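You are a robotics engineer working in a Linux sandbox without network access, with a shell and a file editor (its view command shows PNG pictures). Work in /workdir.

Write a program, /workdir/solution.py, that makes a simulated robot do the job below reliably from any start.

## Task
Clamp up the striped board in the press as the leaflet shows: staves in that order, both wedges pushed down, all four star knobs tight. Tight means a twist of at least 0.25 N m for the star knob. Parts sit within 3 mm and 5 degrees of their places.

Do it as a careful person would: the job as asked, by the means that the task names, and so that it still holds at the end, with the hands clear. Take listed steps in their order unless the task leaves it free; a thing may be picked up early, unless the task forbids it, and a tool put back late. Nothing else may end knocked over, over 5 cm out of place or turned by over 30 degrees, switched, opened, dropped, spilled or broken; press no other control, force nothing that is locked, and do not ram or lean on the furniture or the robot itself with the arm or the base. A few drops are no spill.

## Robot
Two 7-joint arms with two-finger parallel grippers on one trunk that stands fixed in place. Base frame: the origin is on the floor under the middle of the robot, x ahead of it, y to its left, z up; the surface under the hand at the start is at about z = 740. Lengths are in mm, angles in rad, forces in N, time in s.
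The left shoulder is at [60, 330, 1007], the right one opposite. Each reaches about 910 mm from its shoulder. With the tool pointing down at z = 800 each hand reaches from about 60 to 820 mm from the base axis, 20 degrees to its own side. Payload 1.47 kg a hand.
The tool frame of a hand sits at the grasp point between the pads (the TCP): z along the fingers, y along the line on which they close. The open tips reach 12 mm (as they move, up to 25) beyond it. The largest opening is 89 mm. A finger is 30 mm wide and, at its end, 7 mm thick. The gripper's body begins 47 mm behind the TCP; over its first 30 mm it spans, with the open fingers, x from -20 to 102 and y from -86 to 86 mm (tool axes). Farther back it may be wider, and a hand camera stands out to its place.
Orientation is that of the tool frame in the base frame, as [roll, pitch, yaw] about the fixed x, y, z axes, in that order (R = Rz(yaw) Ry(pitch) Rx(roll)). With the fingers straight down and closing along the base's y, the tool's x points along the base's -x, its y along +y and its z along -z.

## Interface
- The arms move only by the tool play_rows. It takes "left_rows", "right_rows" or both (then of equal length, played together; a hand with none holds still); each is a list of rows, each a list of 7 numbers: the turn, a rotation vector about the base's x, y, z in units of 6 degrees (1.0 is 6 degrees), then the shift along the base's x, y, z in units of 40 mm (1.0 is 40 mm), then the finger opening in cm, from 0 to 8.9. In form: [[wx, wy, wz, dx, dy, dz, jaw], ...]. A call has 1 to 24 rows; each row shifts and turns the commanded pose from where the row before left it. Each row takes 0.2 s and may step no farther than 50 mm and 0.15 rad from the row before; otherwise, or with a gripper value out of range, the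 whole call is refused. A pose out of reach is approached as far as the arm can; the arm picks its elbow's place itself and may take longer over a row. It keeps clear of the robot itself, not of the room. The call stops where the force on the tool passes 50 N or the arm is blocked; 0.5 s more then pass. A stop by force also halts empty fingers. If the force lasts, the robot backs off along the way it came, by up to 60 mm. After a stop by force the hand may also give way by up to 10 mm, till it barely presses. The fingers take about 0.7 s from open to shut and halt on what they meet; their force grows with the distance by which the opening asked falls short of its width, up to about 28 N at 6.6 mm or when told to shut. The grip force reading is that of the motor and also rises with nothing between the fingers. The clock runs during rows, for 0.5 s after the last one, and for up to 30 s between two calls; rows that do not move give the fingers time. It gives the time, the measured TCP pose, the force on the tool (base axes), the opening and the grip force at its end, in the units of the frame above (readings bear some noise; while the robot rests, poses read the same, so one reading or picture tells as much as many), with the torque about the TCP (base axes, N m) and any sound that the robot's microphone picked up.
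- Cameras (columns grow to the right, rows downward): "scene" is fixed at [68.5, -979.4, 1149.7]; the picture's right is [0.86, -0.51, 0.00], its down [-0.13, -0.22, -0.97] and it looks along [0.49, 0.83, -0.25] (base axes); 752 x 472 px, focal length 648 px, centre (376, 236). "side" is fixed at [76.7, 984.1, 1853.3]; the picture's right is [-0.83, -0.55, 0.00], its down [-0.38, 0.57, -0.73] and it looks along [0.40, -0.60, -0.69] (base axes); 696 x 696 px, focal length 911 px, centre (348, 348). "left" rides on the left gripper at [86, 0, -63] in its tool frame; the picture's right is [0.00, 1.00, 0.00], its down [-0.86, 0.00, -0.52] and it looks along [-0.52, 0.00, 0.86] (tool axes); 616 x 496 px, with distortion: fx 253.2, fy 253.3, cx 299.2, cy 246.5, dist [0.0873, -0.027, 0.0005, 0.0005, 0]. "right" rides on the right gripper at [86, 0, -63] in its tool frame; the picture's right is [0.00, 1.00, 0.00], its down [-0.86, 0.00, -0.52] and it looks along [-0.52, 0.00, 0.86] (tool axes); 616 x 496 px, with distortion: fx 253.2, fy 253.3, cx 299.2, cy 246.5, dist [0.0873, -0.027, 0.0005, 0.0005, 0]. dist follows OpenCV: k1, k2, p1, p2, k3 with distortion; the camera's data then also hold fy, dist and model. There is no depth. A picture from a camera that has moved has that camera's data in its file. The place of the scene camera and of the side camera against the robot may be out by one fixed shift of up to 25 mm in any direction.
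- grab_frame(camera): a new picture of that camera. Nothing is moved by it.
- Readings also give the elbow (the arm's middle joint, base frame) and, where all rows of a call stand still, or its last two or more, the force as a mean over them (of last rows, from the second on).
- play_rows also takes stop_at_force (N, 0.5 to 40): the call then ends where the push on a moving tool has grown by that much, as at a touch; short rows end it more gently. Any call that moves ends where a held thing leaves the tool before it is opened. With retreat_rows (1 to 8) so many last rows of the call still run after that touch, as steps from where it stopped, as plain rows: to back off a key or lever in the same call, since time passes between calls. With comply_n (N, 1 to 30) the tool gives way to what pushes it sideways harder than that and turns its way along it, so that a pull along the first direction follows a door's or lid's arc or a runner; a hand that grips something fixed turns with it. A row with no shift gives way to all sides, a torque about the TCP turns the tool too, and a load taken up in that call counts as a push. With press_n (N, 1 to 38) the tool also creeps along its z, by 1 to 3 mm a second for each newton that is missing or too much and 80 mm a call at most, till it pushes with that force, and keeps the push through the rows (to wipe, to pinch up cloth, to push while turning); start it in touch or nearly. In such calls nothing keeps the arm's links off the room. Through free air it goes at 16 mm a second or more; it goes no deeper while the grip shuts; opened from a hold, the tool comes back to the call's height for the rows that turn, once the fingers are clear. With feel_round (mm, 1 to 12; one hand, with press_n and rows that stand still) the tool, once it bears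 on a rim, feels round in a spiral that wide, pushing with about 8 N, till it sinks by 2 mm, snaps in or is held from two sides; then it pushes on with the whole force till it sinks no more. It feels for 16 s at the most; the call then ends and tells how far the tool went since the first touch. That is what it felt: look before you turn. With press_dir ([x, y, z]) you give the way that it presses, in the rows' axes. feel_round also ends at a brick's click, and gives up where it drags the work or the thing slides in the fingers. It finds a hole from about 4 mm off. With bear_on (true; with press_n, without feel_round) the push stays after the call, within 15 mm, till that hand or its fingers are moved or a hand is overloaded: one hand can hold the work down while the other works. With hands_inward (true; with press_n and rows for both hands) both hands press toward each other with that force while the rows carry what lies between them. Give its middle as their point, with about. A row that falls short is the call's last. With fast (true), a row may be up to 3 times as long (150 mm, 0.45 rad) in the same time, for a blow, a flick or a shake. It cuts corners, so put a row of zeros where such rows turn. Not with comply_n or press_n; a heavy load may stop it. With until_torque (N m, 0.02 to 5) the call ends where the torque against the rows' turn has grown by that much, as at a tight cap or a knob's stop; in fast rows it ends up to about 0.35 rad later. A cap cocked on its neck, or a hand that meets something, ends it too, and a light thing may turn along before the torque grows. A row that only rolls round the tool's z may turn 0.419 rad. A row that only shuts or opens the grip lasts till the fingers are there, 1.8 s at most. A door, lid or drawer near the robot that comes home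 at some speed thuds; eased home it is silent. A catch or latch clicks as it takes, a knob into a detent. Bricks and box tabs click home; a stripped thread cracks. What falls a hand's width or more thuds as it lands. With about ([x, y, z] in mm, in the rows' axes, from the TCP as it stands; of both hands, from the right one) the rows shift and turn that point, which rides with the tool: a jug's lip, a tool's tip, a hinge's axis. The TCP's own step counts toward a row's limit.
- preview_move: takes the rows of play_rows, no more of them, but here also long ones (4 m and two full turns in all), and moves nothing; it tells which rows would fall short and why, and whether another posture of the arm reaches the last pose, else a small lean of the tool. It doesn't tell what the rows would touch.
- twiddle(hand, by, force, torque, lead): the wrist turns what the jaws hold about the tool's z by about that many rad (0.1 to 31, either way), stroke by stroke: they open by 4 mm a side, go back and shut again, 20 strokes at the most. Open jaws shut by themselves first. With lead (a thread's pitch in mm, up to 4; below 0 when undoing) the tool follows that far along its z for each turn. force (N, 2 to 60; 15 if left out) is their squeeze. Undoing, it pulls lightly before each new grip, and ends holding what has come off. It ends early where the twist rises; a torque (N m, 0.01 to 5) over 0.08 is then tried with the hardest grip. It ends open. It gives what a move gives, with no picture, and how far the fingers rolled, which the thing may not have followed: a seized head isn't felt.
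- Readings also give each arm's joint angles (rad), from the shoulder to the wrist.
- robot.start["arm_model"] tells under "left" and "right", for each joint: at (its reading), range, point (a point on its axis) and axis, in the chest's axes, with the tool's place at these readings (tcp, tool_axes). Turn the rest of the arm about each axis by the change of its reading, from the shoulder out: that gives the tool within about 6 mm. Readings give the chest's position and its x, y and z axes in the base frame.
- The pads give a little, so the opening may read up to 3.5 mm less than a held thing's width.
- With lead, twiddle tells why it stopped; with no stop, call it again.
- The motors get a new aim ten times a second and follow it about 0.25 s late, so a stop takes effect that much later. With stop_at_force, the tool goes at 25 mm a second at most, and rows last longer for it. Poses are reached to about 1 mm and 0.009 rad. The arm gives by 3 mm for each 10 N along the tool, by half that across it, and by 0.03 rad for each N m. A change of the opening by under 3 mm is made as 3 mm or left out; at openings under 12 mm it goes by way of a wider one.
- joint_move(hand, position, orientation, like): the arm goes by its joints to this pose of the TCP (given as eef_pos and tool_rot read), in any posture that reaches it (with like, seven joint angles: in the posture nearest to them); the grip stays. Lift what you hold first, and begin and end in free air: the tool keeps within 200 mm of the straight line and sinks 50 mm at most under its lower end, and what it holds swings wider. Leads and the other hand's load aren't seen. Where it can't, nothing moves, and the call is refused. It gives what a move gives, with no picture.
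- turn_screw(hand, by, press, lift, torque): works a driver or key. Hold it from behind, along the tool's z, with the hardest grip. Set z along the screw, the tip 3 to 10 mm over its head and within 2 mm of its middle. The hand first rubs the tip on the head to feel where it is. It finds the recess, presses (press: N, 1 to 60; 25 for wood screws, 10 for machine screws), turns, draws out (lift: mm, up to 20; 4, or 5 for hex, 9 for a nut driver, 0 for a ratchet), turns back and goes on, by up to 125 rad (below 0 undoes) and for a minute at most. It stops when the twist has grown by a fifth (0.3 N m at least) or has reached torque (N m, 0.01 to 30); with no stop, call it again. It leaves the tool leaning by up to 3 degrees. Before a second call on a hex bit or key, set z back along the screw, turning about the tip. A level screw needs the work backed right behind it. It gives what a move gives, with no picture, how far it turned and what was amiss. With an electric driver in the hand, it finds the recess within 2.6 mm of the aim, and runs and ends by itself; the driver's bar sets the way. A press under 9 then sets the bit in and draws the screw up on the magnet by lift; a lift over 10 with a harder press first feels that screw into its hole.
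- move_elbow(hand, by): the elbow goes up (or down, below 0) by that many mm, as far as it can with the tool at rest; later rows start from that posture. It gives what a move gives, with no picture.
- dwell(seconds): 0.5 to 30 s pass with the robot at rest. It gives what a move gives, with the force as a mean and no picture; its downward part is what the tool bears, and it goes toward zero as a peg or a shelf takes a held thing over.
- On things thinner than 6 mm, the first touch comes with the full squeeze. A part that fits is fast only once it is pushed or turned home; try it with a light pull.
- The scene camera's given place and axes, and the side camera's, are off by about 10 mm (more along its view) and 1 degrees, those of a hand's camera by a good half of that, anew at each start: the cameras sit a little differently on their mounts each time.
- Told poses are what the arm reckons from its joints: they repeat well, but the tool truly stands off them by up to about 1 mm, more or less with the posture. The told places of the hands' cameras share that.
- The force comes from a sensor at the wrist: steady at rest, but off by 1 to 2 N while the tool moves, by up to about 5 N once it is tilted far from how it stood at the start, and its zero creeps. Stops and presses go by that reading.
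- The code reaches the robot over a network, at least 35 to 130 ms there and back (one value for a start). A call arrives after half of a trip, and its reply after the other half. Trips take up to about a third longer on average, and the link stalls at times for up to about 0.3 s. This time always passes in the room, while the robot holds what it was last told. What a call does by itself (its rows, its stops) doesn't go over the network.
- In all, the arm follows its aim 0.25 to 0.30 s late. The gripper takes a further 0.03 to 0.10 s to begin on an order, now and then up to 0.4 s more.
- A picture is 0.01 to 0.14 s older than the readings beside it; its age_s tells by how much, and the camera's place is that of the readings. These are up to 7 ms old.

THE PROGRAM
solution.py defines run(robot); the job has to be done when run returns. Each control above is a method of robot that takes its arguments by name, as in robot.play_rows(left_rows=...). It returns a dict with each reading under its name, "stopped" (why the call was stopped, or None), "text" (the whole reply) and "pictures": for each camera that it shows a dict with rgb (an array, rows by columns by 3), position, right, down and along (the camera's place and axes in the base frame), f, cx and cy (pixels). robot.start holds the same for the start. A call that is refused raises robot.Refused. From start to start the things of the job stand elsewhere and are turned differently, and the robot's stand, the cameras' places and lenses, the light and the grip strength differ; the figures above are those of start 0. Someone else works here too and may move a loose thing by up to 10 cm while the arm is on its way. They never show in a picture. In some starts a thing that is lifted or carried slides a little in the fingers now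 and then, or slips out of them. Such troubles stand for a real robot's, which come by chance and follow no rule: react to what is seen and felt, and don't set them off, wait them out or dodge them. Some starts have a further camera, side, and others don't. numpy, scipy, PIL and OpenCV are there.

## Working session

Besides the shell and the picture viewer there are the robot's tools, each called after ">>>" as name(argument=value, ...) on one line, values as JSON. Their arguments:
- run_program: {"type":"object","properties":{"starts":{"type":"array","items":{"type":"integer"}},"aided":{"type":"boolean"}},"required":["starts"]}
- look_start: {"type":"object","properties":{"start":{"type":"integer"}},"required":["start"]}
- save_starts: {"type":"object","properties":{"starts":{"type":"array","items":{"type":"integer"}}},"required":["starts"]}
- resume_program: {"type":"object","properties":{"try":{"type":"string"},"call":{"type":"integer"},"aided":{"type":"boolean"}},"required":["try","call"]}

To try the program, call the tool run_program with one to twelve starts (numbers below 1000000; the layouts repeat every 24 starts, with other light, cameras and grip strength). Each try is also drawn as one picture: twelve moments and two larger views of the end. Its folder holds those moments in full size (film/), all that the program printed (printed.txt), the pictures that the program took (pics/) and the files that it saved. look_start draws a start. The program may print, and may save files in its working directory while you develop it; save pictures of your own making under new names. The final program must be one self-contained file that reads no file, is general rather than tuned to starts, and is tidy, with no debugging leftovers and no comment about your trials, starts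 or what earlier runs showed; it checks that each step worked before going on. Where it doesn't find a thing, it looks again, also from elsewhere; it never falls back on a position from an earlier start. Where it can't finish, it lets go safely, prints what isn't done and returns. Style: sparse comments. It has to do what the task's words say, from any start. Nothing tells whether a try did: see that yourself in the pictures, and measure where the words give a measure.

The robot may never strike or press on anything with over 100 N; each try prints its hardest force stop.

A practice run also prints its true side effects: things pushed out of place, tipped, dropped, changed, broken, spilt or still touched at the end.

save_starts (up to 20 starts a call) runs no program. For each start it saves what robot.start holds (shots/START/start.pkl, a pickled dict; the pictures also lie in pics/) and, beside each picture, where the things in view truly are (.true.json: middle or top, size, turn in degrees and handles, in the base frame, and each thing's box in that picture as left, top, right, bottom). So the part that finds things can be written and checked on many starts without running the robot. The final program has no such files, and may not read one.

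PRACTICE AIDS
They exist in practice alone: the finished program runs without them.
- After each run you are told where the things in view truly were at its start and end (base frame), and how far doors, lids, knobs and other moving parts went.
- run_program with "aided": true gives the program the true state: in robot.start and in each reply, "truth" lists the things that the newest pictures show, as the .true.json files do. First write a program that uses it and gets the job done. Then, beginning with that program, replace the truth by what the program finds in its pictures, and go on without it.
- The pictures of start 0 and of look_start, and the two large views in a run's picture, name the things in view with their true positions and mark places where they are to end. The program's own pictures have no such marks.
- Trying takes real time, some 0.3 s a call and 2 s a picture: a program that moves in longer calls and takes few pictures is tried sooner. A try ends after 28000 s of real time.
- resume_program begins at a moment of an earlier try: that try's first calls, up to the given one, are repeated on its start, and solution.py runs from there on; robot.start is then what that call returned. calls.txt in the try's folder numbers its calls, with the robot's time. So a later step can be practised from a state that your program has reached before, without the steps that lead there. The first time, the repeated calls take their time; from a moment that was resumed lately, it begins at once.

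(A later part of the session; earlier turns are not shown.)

```bash
cd /workdir; ls; wc -l src/*.py; cat src/d_plan.py
```

```text
build.py
dev
lg.sh
mont.py
pics
runs
shots
sm.sh
solution.py
src
start0
t1.py
t_tri.py
tmp
tools_a.py
tools_b.py
   285 src/a_geo.py
   552 src/b_vis.py
   155 src/c_arm.py
   242 src/d_plan.py
   752 src/e_job.py
  1986 total
from c_arm import *
# ---------------------------------------------------------------- planning

def clearance(poses, shape, things):
    """For each pose of the shape, its least distance from the things and the table, up to 20 mm."""
    boxes = np.asarray(poses)[:, None] @ shape.box_poses
    turns, centres, halves = boxes[..., :3, :3], boxes[..., :3, 3], shape.box_halves
    least = np.minimum((centres[..., 2] - (abs(turns[..., 2, :]) * halves).sum(-1)).min(1) - TABLE, 20)
    for thing in things:
        for box, half in zip(thing.pose @ thing.kind.shape.box_poses, thing.kind.shape.box_halves):
            offset = (centres - box[:3, 3]) @ box[:3, :3]
            extent = (abs(box[:3, :3].T @ turns) @ halves[..., None])[..., 0]
            n, m = np.nonzero((abs(offset) - half - extent).max(-1) < 20)
            if len(n):
                own = np.swapaxes(box[:3, :3].T @ turns[n, m], 1, 2)
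                crossed = np.cross(own[:, :, None], np.eye(3)).reshape(-1, 9, 3)
                crossed /= norm(crossed, axis=2, keepdims=True) + 1e-6
                axes = np.concatenate([np.broadcast_to(np.eye(3), own.shape), own, crossed], 1)
                gaps = (abs(axes @ offset[n, m][..., None]) - abs(axes @ np.swapaxes(own, 1, 2)) @ halves[m][..., None])[..., 0]
                np.minimum.at(least, n, (gaps - abs(axes) @ half).max(1))
    return least


TILTS = rad(np.array([0, 4, 8, 12, 16, 20, 25, 30, 35, 40, 45, 50, 55]))
PAD_X, PAD_BACK = (a.ravel() for a in np.meshgrid(np.linspace(-15, 15, 16), np.linspace(0, 40, 21)))


def grasp(kind, up, closing, tilt, depth, offset=0.0):
    """A tool pose in the thing's frame, with the pads' lowest corner at a depth under the thing's top."""
    ahead = np.cross(up, closing)
    z = np.sin(tilt) * ahead - np.cos(tilt) * up
    pad_z = finger_reach(grip_width(kind, closing)) - PAD_BACK
    low, forward = pad_z * np.cos(tilt) - PAD_X * np.sin(tilt), pad_z * np.sin(tilt) + PAD_X * np.cos(tilt)
    under = low - low.max() + depth
    middle = forward[(under >= 0) & (under <= 12)].mean()
    origin = up * (abs(up) @ kind.half - depth + low.max()) + ahead * (offset - middle)
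    return frame(np.array([np.cross(closing, z), closing, z]).T, origin)


def grip_width(kind, closing):
    return 38.0 if kind is KNOB else 2 * abs(closing) @ kind.half


def square_grasps(kind, pose):
    """Grasps of an upright thing: (tool poses in its frame, widths, costs)."""
    up, long = np.eye(3)[2] * np.sign(pose[2, 2]), kind.long
    closings = circle(0, 0, 0, 1, 36) if kind is KNOB else circle(0, 0, 0, 1, 4)[1::2]
    depths = {8: 2, 13: 0.6, 18: 0} if long else {12: 3, 18: 0} if kind is KNOB else {22: 0}
    poses, widths, costs = [], [], []
    for closing in closings:
        for tilt in TILTS:
            for depth, depth_cost in depths.items():
                for offset in (-70, -50, -25, 0, 8, 16, 24, 40, 60) if long else (0,):
                    G = grasp(kind, up, closing, tilt, depth + 4 * np.sin(tilt) * long * (depth < 18), offset)
                    cost = 7 * tilt + depth_cost + 0.05 * abs(offset)
                    if long:
                        end = apply(inv(G @ CAMERA), np.cross(up, closing) * kind.half[0] + up * 11)
                        cost += 5 * ramp(-end[1] / max(end[2], 1), 0.72, 0.9)
                    poses.append(G), widths.append(grip_width(kind, closing)), costs.append(cost)
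    return np.array(poses), np.array(widths), np.array(costs)


def turning_grasps(kind, pose):
    """Grasps of a toppled thing, with the tilts that a quarter turn in the fingers calls for."""
    vertical, (x, y, z) = pose[2, :3], np.eye(3)
    up = levelled(pose)[2, :3].round()
    if kind.long:
        sides = product((z, -z), (y, -y)) if up[0] else [(up, z), (up, -z)]
        choices = product(sides, (-20, -15, 0), (13, 17), (-30, 0, 30))
    else:
        closings, depths = ([x, -x] if up[1] else [y, -y]), (14, 19, 24)
        if kind is KNOB and vertical[2] < -0.95:
            closings, depths = circle(0, 0, 0, 1, 12), (19,)
        elif kind is KNOB:
            across = np.cross(vertical, z) / norm(vertical[:2])
            up, closings, depths = vertical, [across, -across], (24, 29)
        choices = product(product([up], closings), (-20, -15, 0, 15, 30, 45, 70), depths, (-10, -5, 0, 5, 10))
    poses, widths, costs = [], [], []
    for (up, closing), tilt, depth, offset in choices:
        middle = 5 * np.cross(up, closing)[2] * (kind is KNOB)
        poses.append(grasp(kind, up, closing, rad(tilt), depth, middle + offset)), widths.append(grip_width(kind, closing))
        costs.append(abs(tilt + 20) / 40 + abs(offset) / kind.half[0] * 3 - depth / 8)
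    return np.array(poses), np.array(widths), np.array(costs)


def rough_grasps(kind, pose):
    """Grasps with level fingers round a thing that lies askew, good only for lifting it to the table."""
    poses, widths, costs = [], [], []
    for yaw in heading(pose[:3, 0]) + rad(np.arange(0, 360, 180 if kind.long else 20)):
        for offset in range(-60, 61, 15) if kind.long else (-6, 0, 6):
            level = flat(*pose[:3, 3], yaw) @ flat(offset, 0, offset * pose[2, 0] * np.cos(yaw - heading(pose[:3, 0])) * kind.long)
            points = apply(inv(flat(*pose[:3, 3], yaw)) @ pose, kind.corners * (not kind.long, 1, 1))
            low, high = points.min(0), points.max(0)
            box = Kind(kind.name, kind.shape, (high - low) / 2)
            for tilt, share in product(rad(np.array((0, 20, 40))), (0.55, 0.8)):
                G = grasp(box, np.eye(3)[2], np.eye(3)[1], tilt, min(share * (high - low)[2] + 2, 32))
                poses.append(inv(pose) @ level @ frame(p=(low + high) / 2) @ G), widths.append((high - low)[1])
                costs.append(3 * tilt + abs(offset) * (0.04 if kind.long else 0.2) - 6 * share + widths[-1] / 5)
    return np.array(poses), np.array(widths), np.array(costs)


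def strain(arm, tools):
    """The cost of working at these tool poses, for being near the arm's limits."""
    cost = 0.12 * np.maximum(arm.stretch(tools) - 615, 0) + 3 * np.maximum(abs(arm.twist(tools)) - 2, 0)
    aside = abs(wrap(heading(tools[..., :3, 2]) - arm.bearing(tools))) * ramp(tools[..., 2, 2], -0.75, -0.4)
    return np.where(arm.reaches(tools), cost + 3 * aside ** 2, np.inf)


def crowding(tools, opening, things):
    room = clearance(tools, hand_shape(opening), things)
    return np.where(room > 1.2, 2 * np.maximum(3.5 - room, 0), np.inf)


class Picks:
    """The ways in which an arm can take hold of a thing, each with the opening to come down with."""

    def __init__(self, arm, thing, others, rough=False):
        self.arm, self.thing, self.others, self.rough = arm, thing, others, rough
        poses, widths, costs = (rough_grasps if rough else turning_grasps if thing.toppled else square_grasps)(thing.kind, thing.pose)
        costs = costs + strain(arm, thing.pose @ poses)
        ok = np.isfinite(costs)
        poses, widths, costs = poses[ok], widths[ok], costs[ok]
        extra, openings = np.full(len(costs), np.inf), np.zeros(len(costs))
        for width in set(np.ceil(widths / 2) * 2):
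            for play, play_cost in ((20, 0), (12, 0.7), (7, 2.5)):
                i = np.flatnonzero((np.ceil(widths / 2) * 2 == width) & (extra > play_cost))
                if len(i):
                    cost = crowding(thing.pose @ poses[i], width + play, others) + play_cost
                    better = cost < extra[i]
                    extra[i[better]], openings[i[better]] = cost[better], width + play
        ok = np.isfinite(extra)
        self.poses, self.widths, self.openings, self.costs = poses[ok], widths[ok], openings[ok], (costs + extra)[ok]

    def plan(self, goals):
        """The cheapest pick that also sets the thing on one of the goals, which are (pose, cost), or None."""
        best = best_put(self.arm, self.thing.kind, self.poses, self.widths, self.costs, goals, self.others)
        if best:
            cost, i, goal = best
            return Plan(self, cost, i, goals)


def best_put(arm, kind, holds, widths, costs, goals, others):
    """Of the holds (tool poses in the thing's frame) and the goals, the best pair: (cost, hold's index, thing's pose)."""
    if not len(holds):
        return None
    poses = np.array([pose @ twin for pose, _ in goals for twin in kind.twins])
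    tools = poses[:, None] @ holds
    total = np.repeat([cost for _, cost in goals], len(kind.twins))[:, None] + costs + strain(arm, tools)
    if kind is KNOB:
        total -= 0.3 * arm.twist(tools)
    order = np.argsort(total, axis=None)[:min(np.isfinite(total).sum(), 2400)]
    best = None
    for start in range(0, len(order), 150):
        g, i = np.unravel_index(order[start:start + 150], total.shape)
        if best and best[0] <= total[g[0], i[0]]:
            break
        cost = total[g, i] + crowding(tools[g, i], widths[i].max() + 3, others)
        k = cost.argmin()
        if cost[k] < (best[0] if best else np.inf):
            best = cost[k], i[k], poses[g[k]]
    return best


class Plan:
    def __init__(self, picks, cost, i, goals):
        self.arm, self.thing, self.rough, self.cost, self.goals, self.final = picks.arm, picks.thing, picks.rough, cost, goals, True
        self.hold, self.width, self.opening = picks.poses[i], picks.widths[i], picks.openings[i]

    @property
    def tool(self):
        return self.thing.pose @ self.hold


def cheapest(plans):
    return min(filter(None, plans), key=lambda plan: plan.cost, default=None)


def spacing(a, b):
    """Roughly how far the long axes of two things are apart."""
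    p, q = (apply(thing.pose, np.linspace(-1, 1, 9)[:, None] * (thing.kind.half[0], 0, 0)) for thing in (a, b))
    return norm(p[:, None] - q, axis=2).min()


def fingertip(point, yaw, tilt):
    """The tool pose that sets the lowest part of the shut fingers on a point."""
    tip, c, s = finger_reach(0), np.cos(tilt), np.sin(tilt)
    return flat(*point, yaw) @ tool_pose((15 * c - tip * s) * (tilt > 0), 0, tip * c + 15 * s, 0, tilt)


def slides(thing, others, table):
    """For each direction, the shifts in steps of 10 mm by which a thing can slide freely over the table."""
    shifts = apply(flat(0, 0, 0, heading(thing.pose[:3, 0])), circle(0, 0, 0, 1, 16))[:, None] * np.arange(0, 200, 10)[:, None]
    room = clearance([raised(frame(p=shift) @ thing.pose, 4) for shift in shifts.reshape(-1, 3)], thing.kind.shape, others).reshape(16, -1)
    inland = on_grid(cv2.distanceTransform(table.astype(np.uint8), cv2.DIST_L2, 5), thing.at + shifts, 0) * CELL
    free = (room > min(room[0, 0] - 0.5, 3)) & (inland >= min(inland[0, 0], 80))
    return [line[np.cumprod(ok) > 0] for line, ok in zip(shifts, free) if ok[1]]


def prospect(arms, thing, others, table=None):
    """The cost of picking a thing up where it lies or, given the table, after sliding it once more."""
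    def away(shift):
        return min(norm((thing.at + shift - arm.shoulder)[:2]) for arm in arms)

    costs = np.concatenate([Picks(arm, thing, others).costs for arm in arms])
    if len(costs):
        return costs.min()
    if table is None:
        return 10 + away(0) / 25
    shift = min((line[:15][-1] for line in slides(thing, others, table)), key=away, default=np.zeros(3))
    return 9 + prospect(arms, Thing(thing.kind, frame(p=shift) @ thing.pose), others)


def drags(arms, thing, others, table):
    """Ways to drag a thing with the fingertips on its top or behind it: (cost, arm, thing, tool pose, opening, shift)."""
    kind, axis, on_top, ways = thing.kind, thing.pose[:3, 0], [], []
    top = thing.at + (0, 0, (kind.corners * (not kind.long, 1, 1) @ thing.pose[2, :3]).max())
    for arm in arms:
        choices = list(product((0, -45, 45, -90, 90) if kind.long else (0,), rad(np.arange(-90, 91, 30)), TILTS[::2]))
        tools = np.array([fingertip(top + offset * axis, arm.bearing(thing.pose) + yaw, tilt) for offset, yaw, tilt in choices])
        offsets, _, tilts = abs(np.array(choices)).T
        costs = 3 * tilts + offsets / 60 + strain(arm, tools) + crowding(tools, 0, others)
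        best = np.argsort(costs)[:min(np.isfinite(costs).sum(), 40)]
        on_top += [(arm, tools[best], offsets[best], costs[best])] * (len(best) > 0)
    for line in slides(thing, others, table):
        ahead = line[1] / norm(line[1])
        across, width = norm(np.cross(ahead, axis)), abs(ahead @ thing.pose[:3, :3]) @ kind.half
        tippy = kind.long and kind.half[1] < 12
        starts = [(arm, tools, 0, costs + (offsets / 25 + 8 * tippy) * across) for arm, tools, offsets, costs in on_top]
        if kind.long and across > 0.99:
            depth, tilts = min(top[2] - TABLE - 6, 16), TILTS[2:]
            tools = np.array([fingertip(top - ahead * (width + 5 + depth * np.tan(t)) - (0, 0, depth), heading(-ahead), t) for t in tilts])
            starts += [(arm, tools, 40, 3 * tilts - 2 + strain(arm, tools) + crowding(tools, 40, others)) for arm in arms]
        for shift in (line[n] for n in (3, 5, 9, 14, 19) if n < len(line) and starts):
            moves, options = [frame(p=shift * share) for share in (0.33, 0.67, 1)], []
            for arm, tools, opening, costs in starts:
                costs = costs + np.max([strain(arm, move @ tools) + crowding(move @ tools, opening, others) for move in moves], 0)
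                options.append((costs.min(), arm, tools[costs.argmin()], opening))
            cost, arm, tool, opening = min(options, key=lambda option: option[0])
            if np.isfinite(cost):
                cost += prospect(arms, Thing(kind, moves[-1] @ thing.pose), others, table) + norm(shift) / 50
                ways.append((cost, arm, thing, tool, opening, shift))
    return ways
```

```bash
cd /workdir; cat src/c_arm.py
```

```text
from b_vis import *
# ---------------------------------------------------------------- arms

DOWN = np.diag([1.0, -1, -1, 1])


class Trouble(Exception):
    """A step did not go as it should."""


def tool_pose(x, y, z, yaw=0.0, tilt=0.0):
    """Fingers down, camera towards yaw; a tilt points the fingers that way too and raises the camera."""
    return flat(x, y, z, yaw) @ turned(0, -tilt, 0) @ DOWN


def yaw_and_swing(T):
    """Splits tool poses into a yaw and a turn about a level axis that leans the tool."""
    z = T[..., :3, 2]
    lean = np.arccos(np.clip(-z[..., 2], -1, 1)) / np.maximum(np.hypot(z[..., 0], z[..., 1]), 1e-9)
    yaw = np.arctan2(T[..., 1, 0] + T[..., 0, 1], T[..., 0, 0] - T[..., 1, 1])
    return yaw, np.stack([z[..., 1] * lean, -z[..., 0] * lean], -1)


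class Arm:
    STRETCH, TWIST = 640, rad(138)  # limits: wrist from the shoulder, yaw from the arm's bearing

    def __init__(self, robot, side, readings):
        self.robot, self.side, self.readings, self.eye = robot, side, readings, Eye()
        self.sign = 1 if side == "left" else -1
        self.shoulder = np.array(robot.start["chest position"]) + robot.start["arm_model"][side]["point"][0]
        self.opening, self.bias = 89.0, np.zeros(3)
        self.sync()

    def read(self, name):
        return np.array(self.readings[f"{self.side}_{name}"], float)

    @property
    def pose(self):
        return frame(Rotation.from_euler("xyz", self.read("tool_rot")).as_matrix(), self.read("eef_pos") + self.bias)

    @property
    def target(self):
        return self.pose_at(self.aim)

    @property
    def gap(self):
        return float(self.read("finger_gap"))

    def bearing(self, T):
        return heading(T[..., :3, 3] - self.shoulder)

    def twist(self, T):
        return wrap(yaw_and_swing(T)[0] - self.bearing(T))

    def stretch(self, T):
        offset, z = T[..., :3, 3] - self.shoulder, T[..., :3, 2]
        along = (offset * z).sum(-1)
        return np.hypot(along - 246.8, norm(offset - along[..., None] * z, axis=-1) - 76)

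    def reaches(self, T):
        near = norm((T[..., :3, 3] - 246.8 * T[..., :3, 2] - self.shoulder)[..., :2], axis=-1)
        near = near < 235 + 150 * ramp(T[..., 2, 2], -0.75, -0.35)
        outward = abs(wrap(heading(T[..., :3, 2]) - self.bearing(T))) < 1
        upright = T[..., 2, 2] < np.where(outward, -0.24, -0.75)
        return (self.stretch(T) < self.STRETCH) & (abs(self.twist(T)) < self.TWIST) & ~near & upright

    def within_reach(self, T):
        """The pose, drawn in towards the shoulder as far as it has to be."""
        T = T.copy()
        while self.stretch(T) > self.STRETCH + 2 and norm(T[:2, 3] - self.shoulder[:2]) > 300:
            T[:2, 3] -= 0.004 * (T[:2, 3] - self.shoulder[:2])
        return T

    def coordinates(self, T, twist=0.0):
        """Position, yaw and swing; the yaw is unwound to suit the wrist joint."""
        yaw, swing = yaw_and_swing(T)
        middle = self.bearing(T) + twist
        return np.r_[T[:3, 3], middle + wrap(yaw - middle), swing]

    @staticmethod
    def pose_at(q):
        return frame(rotv((q[4], q[5], 0)), q[:3]) @ flat(0, 0, 0, q[3]) @ DOWN

    def sync(self):
        self.aim = self.coordinates(self.pose, self.sign * self.read("joint angles")[6])

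    def steps(self, start, poses, stride=40, turn=0.13):
        """Coordinates from start on through the poses."""
        path = [start]
        for T in poses:
            a, b = path[-1], self.coordinates(T)
            n = int(np.ceil(max(norm((b - a)[:3]) / stride, norm((b - a)[3:]) / turn, 1e-3)))
            path += [a + (b - a) * k / n for k in range(1, n + 1)]
        return path

    def go(self, *poses, opening=None, stride=40, turn=0.13, pause=0, **options):
        """Moves through the poses. Returns why it was stopped, or None."""
        self.opening = self.opening if opening is None else float(np.clip(opening, 0, 89))
        path = self.steps(self.aim, poses, stride, turn)
        path += [path[-1]] * pause
        turns = [self.pose_at(q)[:3, :3] for q in path]
        rows = [[*logv(R1 @ R0.T) / rad(6), *(q1 - q0)[:3] / 40, self.opening / 10]
                for q0, q1, R0, R1 in zip(path, path[1:], turns, turns[1:])]
        for i in range(0, len(rows), 24):
            self.readings.update(self.robot.play_rows(**{f"{self.side}_rows": rows[i:i + 24]}, **options))
            if self.readings["stopped"]:
                break
        self.aim = path[-1]
        shift, turn = difference(self.pose, self.target)
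        if self.readings["stopped"] or shift > 5 or turn > 0.04:
            self.sync()
        return self.readings["stopped"]

    def settle(self, T):
        """Goes to a pose and corrects the aim for where the arm really stands."""
        for gain in (0.8, 0.6, 0.5, 0):
            if self.go(T, stride=12):
                raise Trouble("the hand was stopped on its way")
            miss = self.coordinates(self.pose) - self.aim
            if norm(miss[:2]) < 0.55 and abs(miss[2]) < 0.9 and abs(miss[3]) < 0.005:
                break
            self.aim = self.aim + gain * miss
        note("settle", miss[:3], miss[3:] * 100)

    def rise(self, height):
        return self.go(self.within_reach(raised(self.target, height)), stride=18)

    def touch(self, shift, force, stride=1.0):
        """Moves by a shift until something stops the hand. Returns whether it did."""
        return bool(self.go(frame(p=shift) @ self.target, stride=stride, stop_at_force=force))

    def lift_elbow(self):
        """The elbow drifts sideways as the arm works, and would run a shoulder joint to its end."""
        wrist = (self.pose[:3, 3] - 246.8 * self.pose[:3, 2] - self.shoulder)[:2]
        elbow = (self.read("elbow") - self.shoulder)[:2]
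        if abs(wrist[0] * elbow[1] - wrist[1] * elbow[0]) > 65 * norm(wrist):
            self.readings.update(self.robot.move_elbow(hand=self.side, by=300))
            self.sync()

    def tangled(self):
        """Leaning the hand far can flip the wrist or the shoulder over, which spoils the arm's reach."""
        return abs(self.read("joint angles")[[2, 4]]).max() > 1.7

    def untangle(self, T):
        usual = [-self.sign * self.bearing(T), 0.1, 0, 1.9, 0, 1.2, self.sign * self.twist(T)]
        self.readings.update(self.robot.joint_move(hand=self.side, position=(T[:3, 3] - self.bias).tolist(), like=list(map(float, usual)),
                                                   orientation=Rotation.from_matrix(T[:3, :3]).as_euler("xyz").tolist()))
        self.sync()

    def grip(self, opening):
        self.go(opening=opening, pause=1)

    def look(self):
        self.go(pause=1)
        return View(self.robot.grab_frame(camera=self.side)["pictures"][self.side], self.eye, self.pose, self.gap)
```

```bash
cd /workdir; cat src/e_job.py | head -400
```

```text
from d_plan import *
# ---------------------------------------------------------------- the job

class Job:
    def __init__(self, robot):
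        self.readings, self.troubles = dict(robot.start), (Trouble, robot.Refused)
        self.left, self.right = self.arms = [Arm(robot, side, self.readings) for side in ("left", "right")]
        self.things, self.press, self.table = [], None, None
        self.lost = []  # things that are no longer where they were last known
        self.active, self.held, self.hold, self.width, self.origin = None, None, None, 0.0, None
        self.knobs = {}
        self.packed = 0.0  # width of the staves that lie against the fence

    def others(self, *things):
        return [thing for thing in self.things if thing not in things and thing is not self.held]

    def spare(self, kind):
        return [thing for thing in self.things if thing.kind is kind and thing.loose]

    def missing(self, kind):
        return STOCK.get(kind, 1) - sum(thing.kind is kind for thing in self.things)

    def lose(self, thing):
        self.things.remove(thing)
        self.lost.append(thing)

    def on_press(self, thing):
        return (footprint(thing.kind, thing.pose) & footprint(PRESS, self.press.pose)).sum() > 20

    # ------------------------------------------------------------ moving

    def use(self, arm):
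        if self.active not in (None, arm):
            self.park(self.active)
        self.active = arm

    def park(self, arm):
        home = tool_pose(410, arm.shoulder[1] + 280 * arm.sign, TABLE + 260, 0.6 * arm.sign)
        self.cross(arm, home, None if self.held else 89)
        if arm.tangled():
            arm.untangle(home)
            self.check_hold(arm)

    def travel(self, arm, goal, opening=None):
        if arm.tangled() and not self.held:
            self.park(arm)
        self.cross(arm, goal, opening)
        if difference(arm.pose, goal)[0] > 5:
            self.move(arm, goal)
        if np.greater(difference(arm.pose, goal), (8, 0.06)).any():
            self.park(arm)
            raise Trouble("the hand fell short")

    def cross(self, arm, goal, opening):
        """Goes up, across and down to the goal, as low as is clear."""
        start, others = arm.target, self.others()
        hands = [hand_shape(gap) for gap in {arm.gap, arm.gap if opening is None else opening}]
        lowest = max(start[2, 3], goal[2, 3])
        for z, draw_in in [(z, d) for z in np.arange(lowest, max(lowest, TABLE + 300) + 1, 14) for d in (0, 0.15, 0.3)]:
            a, b = (arm.within_reach(raised(T, z - T[2, 3])) for T in (start, goal))
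            inner = [frame(T[:3, :3], T[:3, 3] + draw_in * (arm.shoulder - T[:3, 3]) * (1, 1, 0)) for T in (a, b)]
            via = [a, *inner, b] if draw_in else [a, b]
            path = np.array([arm.pose_at(q) for q in arm.steps(arm.coordinates(a), via[1:], 15, 0.1)])
            room = min(clearance(path, hand, others).min() for hand in hands)
            if self.held:
                room = min(room, clearance(path @ inv(self.hold), self.held.kind.shape, others).min())
            if room > 12:
                break
        else:
            raise Trouble("no clear way for the hand")
        note("travel", arm.side, z, draw_in, goal)
        if z - start[2, 3] > 5 and start[2, 3] < TABLE + 130:
            self.move(arm, via.pop(0), stride=30)
        arm.lift_elbow()
        self.move(arm, *via, goal, opening=opening)

    def move(self, arm, *poses, **options):
        stopped = arm.go(*poses, **options)
        self.check_hold(arm)
        if stopped:
            raise Trouble(f"the hand was stopped: {stopped}")

    def check_hold(self, arm):
        if self.held:
            self.held.pose = arm.pose @ inv(self.hold)
            if arm.gap < self.width - 5:
                thing, self.held = self.held, None
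                self.lose(thing)
                raise Trouble(f"the {thing.kind.name} slipped out")

    # ------------------------------------------------------------ looking

    def look_from(self, arm, x, y, height, yaw=0, tilt=30):
        self.use(arm)
        self.travel(arm, arm.within_reach(tool_pose(x, y, TABLE + height, rad(yaw), rad(tilt))), 89)
        return arm.look()

    def overview(self, arm):
        stands = [(400, 420, 15), (720, 440, 30), (590, 130, 30)] if arm is self.left else [(400, -350, 15), (720, -330, 30), (450, 0, 20)]
        return [self.look_from(arm, x, y, 250, 0, tilt) for x, y, tilt in stands]

    def sight_press(self, arm):
        """Looks over the table and calibrates the arm's camera on the press. Returns the views and the press's pose."""
        views, near = self.overview(arm), self.press and self.press.pose
        press = find_press(views, near)
        for x, y in ((620, 250), (620, -150), (480, 100)):
            if press is None:
                views.append(self.look_from(arm, x, y, 270))
                press = find_press(views, near)
        if press is None:
            self.arms.reverse()  # the other camera may see it better
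            raise Trouble("the press was not found")
        x, y, _ = apply(press, (-120, 0, 0))
        views += [self.look_from(arm, x, y + 15 * (arm.sign - 1), 160, yaw, 15) for yaw in (-80, 80)]
        seen = {view: pose for view in views[2:] if (pose := fit_press(close_by(press), [view])) is not None}
        press, support = calibrate(list(seen), list(seen.values())) if len(seen) > 1 else (None, 0)
        note("press", press, support, inv(CAMERA) @ arm.eye.mount)
        if support < 0.7:
            arm.eye = Eye()
            raise Trouble("the press was not seen well enough")
        self.press = Thing(PRESS, press)
        return views, press

    def survey(self):
        """Finds the press and the parts, and makes both arms agree on where the press is."""
        sightings = [self.sight_press(arm) for arm in self.arms]
        pose, views = mean_on_table([press for _, press in sightings]), []
        for arm, (own, press) in zip(self.arms, sightings):
            bias = apply(pose, (-90, 0, 0)) - apply(press, (-90, 0, 0))
            arm.bias, arm.aim[:3] = arm.bias + bias, arm.aim[:3] + bias
            for view in own:
                view.tool = frame(p=bias) @ view.tool
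                view.refresh()
            views += own
        self.press = Thing(PRESS, pose)
        self.things, self.table = [self.press], find_table(views, pose)
        leaflet = find_leaflet(views, pose)
        if leaflet is not None:
            self.things.append(Thing(LEAFLET, leaflet))
        self.find_missing(views)

    def open_area(self, without=None):
        """The part of the grid where the table is free."""
        area = self.table.copy()
        for thing in self.others(without):
            area &= ~footprint(thing.kind, thing.pose)
        return area

    def find_missing(self, views):
        for kind in (HOLDER, *STOCK):
            if self.missing(kind):
                self.things += find_parts(kind, views, self.open_area(), self.others(), self.missing(kind))

    def update(self, view, near):
        """Measures the loose things near a point anew, and looks for those that are no longer where they were."""
        gone = []
        for thing in self.others():
            if thing.loose and norm((thing.at - near)[:2]) < 90 + thing.kind.half[0] and showing([view], thing.at):
                merit, pose = judge_on_table(thing.kind, [thing.pose], [view], self.others(thing))
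                note("update", thing.kind.name, merit, pose, pose[:3, 3] - thing.at)
                if merit > thing.kind.sure:
                    thing.pose = pose
                else:
                    gone.append(thing)
        for thing in gone:
            self.lose(thing)
        self.find_missing([view])
        note("view", view, self)

    def look_round(self, kind, point):
        """Looks from three sides for a thing that may lie any way about a point."""
        arm = min(self.arms,
                  key=lambda arm: np.interp(norm((point - arm.shoulder)[:2]), (160, 360, 560, 1560), (600, 0, 0, 1000)) - 120 * (arm is self.active))
        bearing = heading(point - arm.shoulder)
        x, y, _ = apply(flat(*arm.shoulder, bearing), (max(norm((point - arm.shoulder)[:2]) - 40, 340), 0, 0))
        yaws = sorted((-70, 0, 70), reverse=bool(arm.twist(arm.target) > 0))
        views = [self.look_from(arm, x, y, 170, np.degrees(bearing) + yaw, 15) for yaw in yaws]
        merit, pose = locate(kind, views, self.others(), point, 200)
        note("located", kind.name, merit, pose)
        if merit > max(kind.sure, 0.55):
            self.things.append(Thing(kind, pose))
        self.find_missing(views)
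        note("view", views[-1], self)

    def recover(self):
        """Looks for the lost things where they were last known."""
        while self.lost:
            thing = self.lost[-1]
            if thing.kind in STOCK and self.missing(thing.kind):
                note("dropped", thing.kind.name, thing.pose)
                self.look_round(thing.kind, thing.at)
            self.lost.pop()

    def search(self, kind):
        """Looks over the whole table until a spare thing of the kind is known."""
        views = []
        for arm in sorted(self.arms, key=lambda arm: arm is not self.active):
            views += self.overview(arm)
            self.find_missing(views)
            if self.spare(kind):
                return
        points = [np.array((x, y, TABLE)) for x in (420, 760) for y in (-380, -80, 220, 520)]
        hints = [locate(kind, showing(views, point), self.others(), point, 190) for point in points if showing(views, point)]
        for merit, pose in sorted(hints, key=lambda hint: -hint[0])[:3]:
            if merit > 0.3 and not self.spare(kind):
                self.look_round(kind, pose[:3, 3])
        if not self.spare(kind):
            raise Trouble(f"no {kind.name} was found")

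    # ------------------------------------------------------------ choosing

    def spots(self, thing, rest=None):
        """Free places on the table to set a thing down, upright unless a rest is given; the handiest first."""
        kind, spots = thing.kind, []
        rest = kind.rests[0] if rest is None else rest
        room = cv2.distanceTransform(self.open_area(thing).astype(np.uint8), cv2.DIST_L2, 5) * CELL
        half, tilted = abs(rest[:3, :3]) @ kind.half, rest[2, 2] < 0.9
        along = np.linspace(-1, 1, 9)[:, None] * (half - min(half[:2])) * (1, 1, 0)
        yaws = rad(np.arange(0, 360, 15) if tilted else np.arange(0, 1 if kind is KNOB else 180 if kind.long else 360, 30))
        for x, y, yaw in product(range(340, 700, 30), range(-420, 540, 30), yaws):
            i, j, _ = ((apply(flat(x, y, 0, yaw), along) - (GRID_X[0, 0], GRID_Y[0, 0], 0)) / CELL).astype(int).T
            margin = room[i, j].min() - min(half[:2])
            if margin > 20:
                cost = np.hypot(x - 450, y - self.press.at[1] / 2) / 100 + max(55 - margin, 0) / 8
                spots.append((flat(x, y, 0, yaw) @ rest, cost + abs(wrap(yaw)) * (kind is WEDGE and not tilted)))
        return sorted(spots, key=lambda spot: spot[1])

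    def direct(self, thing, goals, others):
        plans = [Picks(arm, thing, others).plan(goals) for arm in self.arms]
        for plan in filter(None, plans):
            plan.cost += 0.8 * (plan.arm is not self.active)
        return cheapest(plans)

    def by_way_of_table(self, thing, spots, goals=None, rough=False):
        """A plan that sets the thing down on a spot, from where it can be taken straight to one of the goals."""
        others, plans = self.others(thing), []
        picks = [p for p in (Picks(arm, thing, others, rough) for arm in self.arms) if len(p.costs)]
        for spot in spots if picks else ():
            plan = cheapest(p.plan([spot]) for p in picks)
            onward = plan and (self.direct(Thing(thing.kind, spot[0]), goals, others) if goals else plan)
            if onward:
                plan.cost, plan.final = plan.cost + onward.cost + 6, False
                plans.append(plan)
                if len(plans) == 5:
                    break
        return cheapest(plans)

    def choose(self, things, goals):
        plans = [plan for plan in (self.direct(thing, goals, self.others(thing)) for thing in things) if plan]
        if min([plan.cost for plan in plans], default=np.inf) > 13:
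            plans += filter(None, (self.by_way_of_table(thing, self.spots(thing)[:80], goals) for thing in things))
        return min(plans, key=lambda plan: plan.cost - plan.thing.at[0] / 120, default=None)

    def righting(self, thing):
        """A plan that sets a toppled thing down a quarter turn nearer to upright."""
        if thing.toppled == 1:
            return self.by_way_of_table(thing, self.spots(thing))
        return self.by_way_of_table(thing, self.spots(thing, thing.kind.rests[1]), self.spots(thing)[:100])

    def spots_as_it_lies(self, thing):
        return self.spots(thing, thing.kind.on_table(flat(0, 0, 0, -heading(thing.pose[:3, 0]))[:3, :3] @ thing.pose[:3, :3]))[:300]

    def lifting_out(self, thing):
        """A plan that takes a thing however it can be taken, and sets it down as it is on a free spot."""
        return self.by_way_of_table(thing, self.spots_as_it_lies(thing), rough=True)

    # ------------------------------------------------------------ handling

    def stand_off(self, arm, tool):
        """Where the camera has a good look at what the tool is about to touch."""
        return arm.within_reach(raised(tool, 62) @ flat(0, 0, -35))

    def aside(self, arm, wedge, tool):
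        """Only from one side does it show which way a wedge faces."""
        across = wedge.pose[:3, 1] * (1, 1, 0)
        return self.stand_off(arm, frame(p=110 * across * np.sign((arm.shoulder - wedge.at) @ across)) @ tool)

    def still_there(self, arm, thing, tool):
        """Has a close look before the tool goes to a thing. Returns how far it lies off, or None if it was moved."""
        self.use(arm)
        before, stands = thing.pose, [self.stand_off(arm, tool)]
        if thing.kind is WEDGE and not thing.toppled:
            stands.insert(0, self.aside(arm, thing, tool))
        for stand in stands:
            self.travel(arm, stand, 89)
            self.update(arm.look(), thing.at)
            shift, turn = difference(before, thing.pose)
            if thing not in self.things or shift > 8 or (turn > 0.3 and thing.kind is not KNOB):
                return None
        return frame(p=thing.at - before[:3, 3]) if thing.kind is KNOB else thing.pose @ inv(before)

    def take(self, kind, goals):
        """Picks up a thing of the kind so that it can be set on one of the goals. Returns the arm."""
        if self.held:  # an attempt went wrong, so the hold is not to be trusted
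            thing = self.held
            self.put_aside()
            self.lose(thing)
        for _ in range(14):
            self.recover()
            if not self.spare(kind):
                self.search(kind)
            astray = [thing for thing in self.things if thing.loose and thing.kind in STOCK and (thing.toppled or self.on_press(thing))]
            things = astray[:1] or self.spare(kind)
            plan = self.righting(things[0]) if things[0].toppled else things[0].kind is kind and self.choose(things, goals)
            if astray or kind is WEDGE:
                plan = plan or cheapest(map(self.lifting_out, things))
            if not plan:
                self.make_room(things)
            elif self.pick(plan):
                if plan.final:
                    return plan.arm
                self.set_down(plan.arm, plan.goals)
                if plan.rough or (plan.thing.toppled and plan.thing.kind is KNOB):
                    self.lose(plan.thing)
        raise Trouble(f"no {kind.name} could be picked up")

    def descend(self, arm, tool, height=30):
        """Brings empty fingers down to a pose, feeling their way."""
        arm.settle(raised(tool, height))
        if arm.go(tool, stride=5, stop_at_force=6):
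            arm.rise(60)
            raise Trouble("the fingers met something on their way down")

    def pick(self, plan):
        """Returns whether the thing was taken; it is not if a close look calls for a new plan."""
        arm, thing, tool = plan.arm, plan.thing, plan.tool
        note("plan", arm.side, thing.kind.name, plan.final, plan.cost, thing.pose, plan.tool, plan.opening, plan.goals[0][0])
        offset = self.still_there(arm, thing, tool)
        if offset is None:
            return False
        tool = offset @ tool
        if clearance([tool], hand_shape(plan.opening), self.others(thing))[0] < 0.8 or arm.stretch(tool) > arm.STRETCH + 3:
            return False
        arm.go(arm.within_reach(raised(tool, 50)), opening=plan.opening)
        try:
            self.descend(arm, tool, 34)
            arm.grip(0)
            note("gap", arm.gap, plan.width)
            least, most = plan.width + np.array((-plan.width + 9, 8) if plan.rough else (-4 - 8 * (thing.kind is WEDGE), 2.5))
            if not least < arm.gap < most:
                arm.grip(max(plan.opening, arm.gap + 6))
                arm.rise(60)
                raise Trouble(f"the fingers did not close on the {thing.kind.name}")
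        except Trouble:
            self.lose(thing)
            raise
        slip = inv(tool) @ arm.pose
        slip = nudge((slip[0, 3], 0, slip[2, 3], 0, 100 * logv(slip[:3, :3])[1], 0))
        self.held, self.hold, self.width, self.origin = thing, inv(thing.pose) @ tool @ slip, arm.gap, thing.pose
        self.move(arm, arm.within_reach(raised(arm.target, 30)), stride=10)
        return True

    def room_plans(self, things):
        """For things that cannot be picked up as they lie: the best drag, or else a plan to move a neighbour."""
        ways = [way for thing in things for way in drags(self.arms, thing, self.others(thing), self.table)]
        way = min(ways, key=lambda way: way[0], default=None)
        if way is None or way[0] > 30:
            apart = {other: min(spacing(thing, other) for thing in things) for other in self.others(*things) if other.loose}
            for other in sorted(apart, key=apart.get):
                if apart[other] < (60 if other.kind is KNOB else 120) and other.kind is not HOLDER and not other.toppled:
                    plan = self.direct(other, self.spots(other)[:40], self.others(other))
                    if plan:
                        return None, plan
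        return way, None

    def make_room(self, things):
        way, plan = self.room_plans(things)
        if way:
            self.drag(*way[1:])
        elif not plan:
            self.lose(things[0])
            raise Trouble(f"the {things[0].kind.name} cannot be reached")
        elif self.pick(plan):
            self.set_down(plan.arm, plan.goals)

    def drag(self, arm, thing, start, opening, shift):
        """Shut fingers press on the thing's top; open ones go down behind it."""
        note("drag", arm.side, thing.kind.name, thing.pose, start, opening, shift)
        offset = self.still_there(arm, thing, start)
        if offset is not None:
            start = offset @ start
            arm.go(arm.within_reach(raised(start, 50)), opening=opening)
            arm.settle(raised(start, 30 if opening else 18))
            if arm.go(raised(start, 0 if opening else -9), stride=2.5, stop_at_force=4) and not opening:
                arm.go(raised(arm.target, -3))
            arm.touch(shift * (1 + opening / 10 / norm(shift)), 12, 5)
            thing.pose = frame(p=(arm.pose - start)[:3, 3] * (1, 1, 0) - shift * opening / 10 / norm(shift)) @ thing.pose
            arm.rise(50)

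    def measure_hold(self, view):
        """Sees how the held thing sits in the fingers."""
        kind, axes = self.held.kind, view.tool[:3, :3]
        pose = view.tool @ inv(self.hold)
        guesses = [pose @ flat(0, 0, 0, yaw) for yaw in rad(np.array((0, 15, 30, 45)))] if kind is KNOB else [pose]
        level = pose[:3, :3] if kind is KNOB else flat(0, 0, 0, heading(axes[:, 1]) - pi / 2)[:3, :3]
        steady = judge(kind, guesses, [view], [], sigma=(2, 2, 0, 0, 0, 20) if kind is KNOB else (2, 0.5, 0, 0, 0, 0.5),
                       axes=level, reaches=(7, 5, 3, 2))
        slid = judge(kind, guesses, [view], [], sigma=(4, 0.5, 4, 0.5, 8, 0.5), axes=axes, reaches=(14, 10, 7, 5, 3, 2))
        merit, fitted = slid if slid[0] > steady[0] + (0.17 if kind in (WEDGE, KNOB) else 0.03) else steady
        note("hold", steady[0], inv(pose) @ steady[1], slid[0], inv(pose) @ slid[1], "slid" if fitted is slid[1] else "")
```

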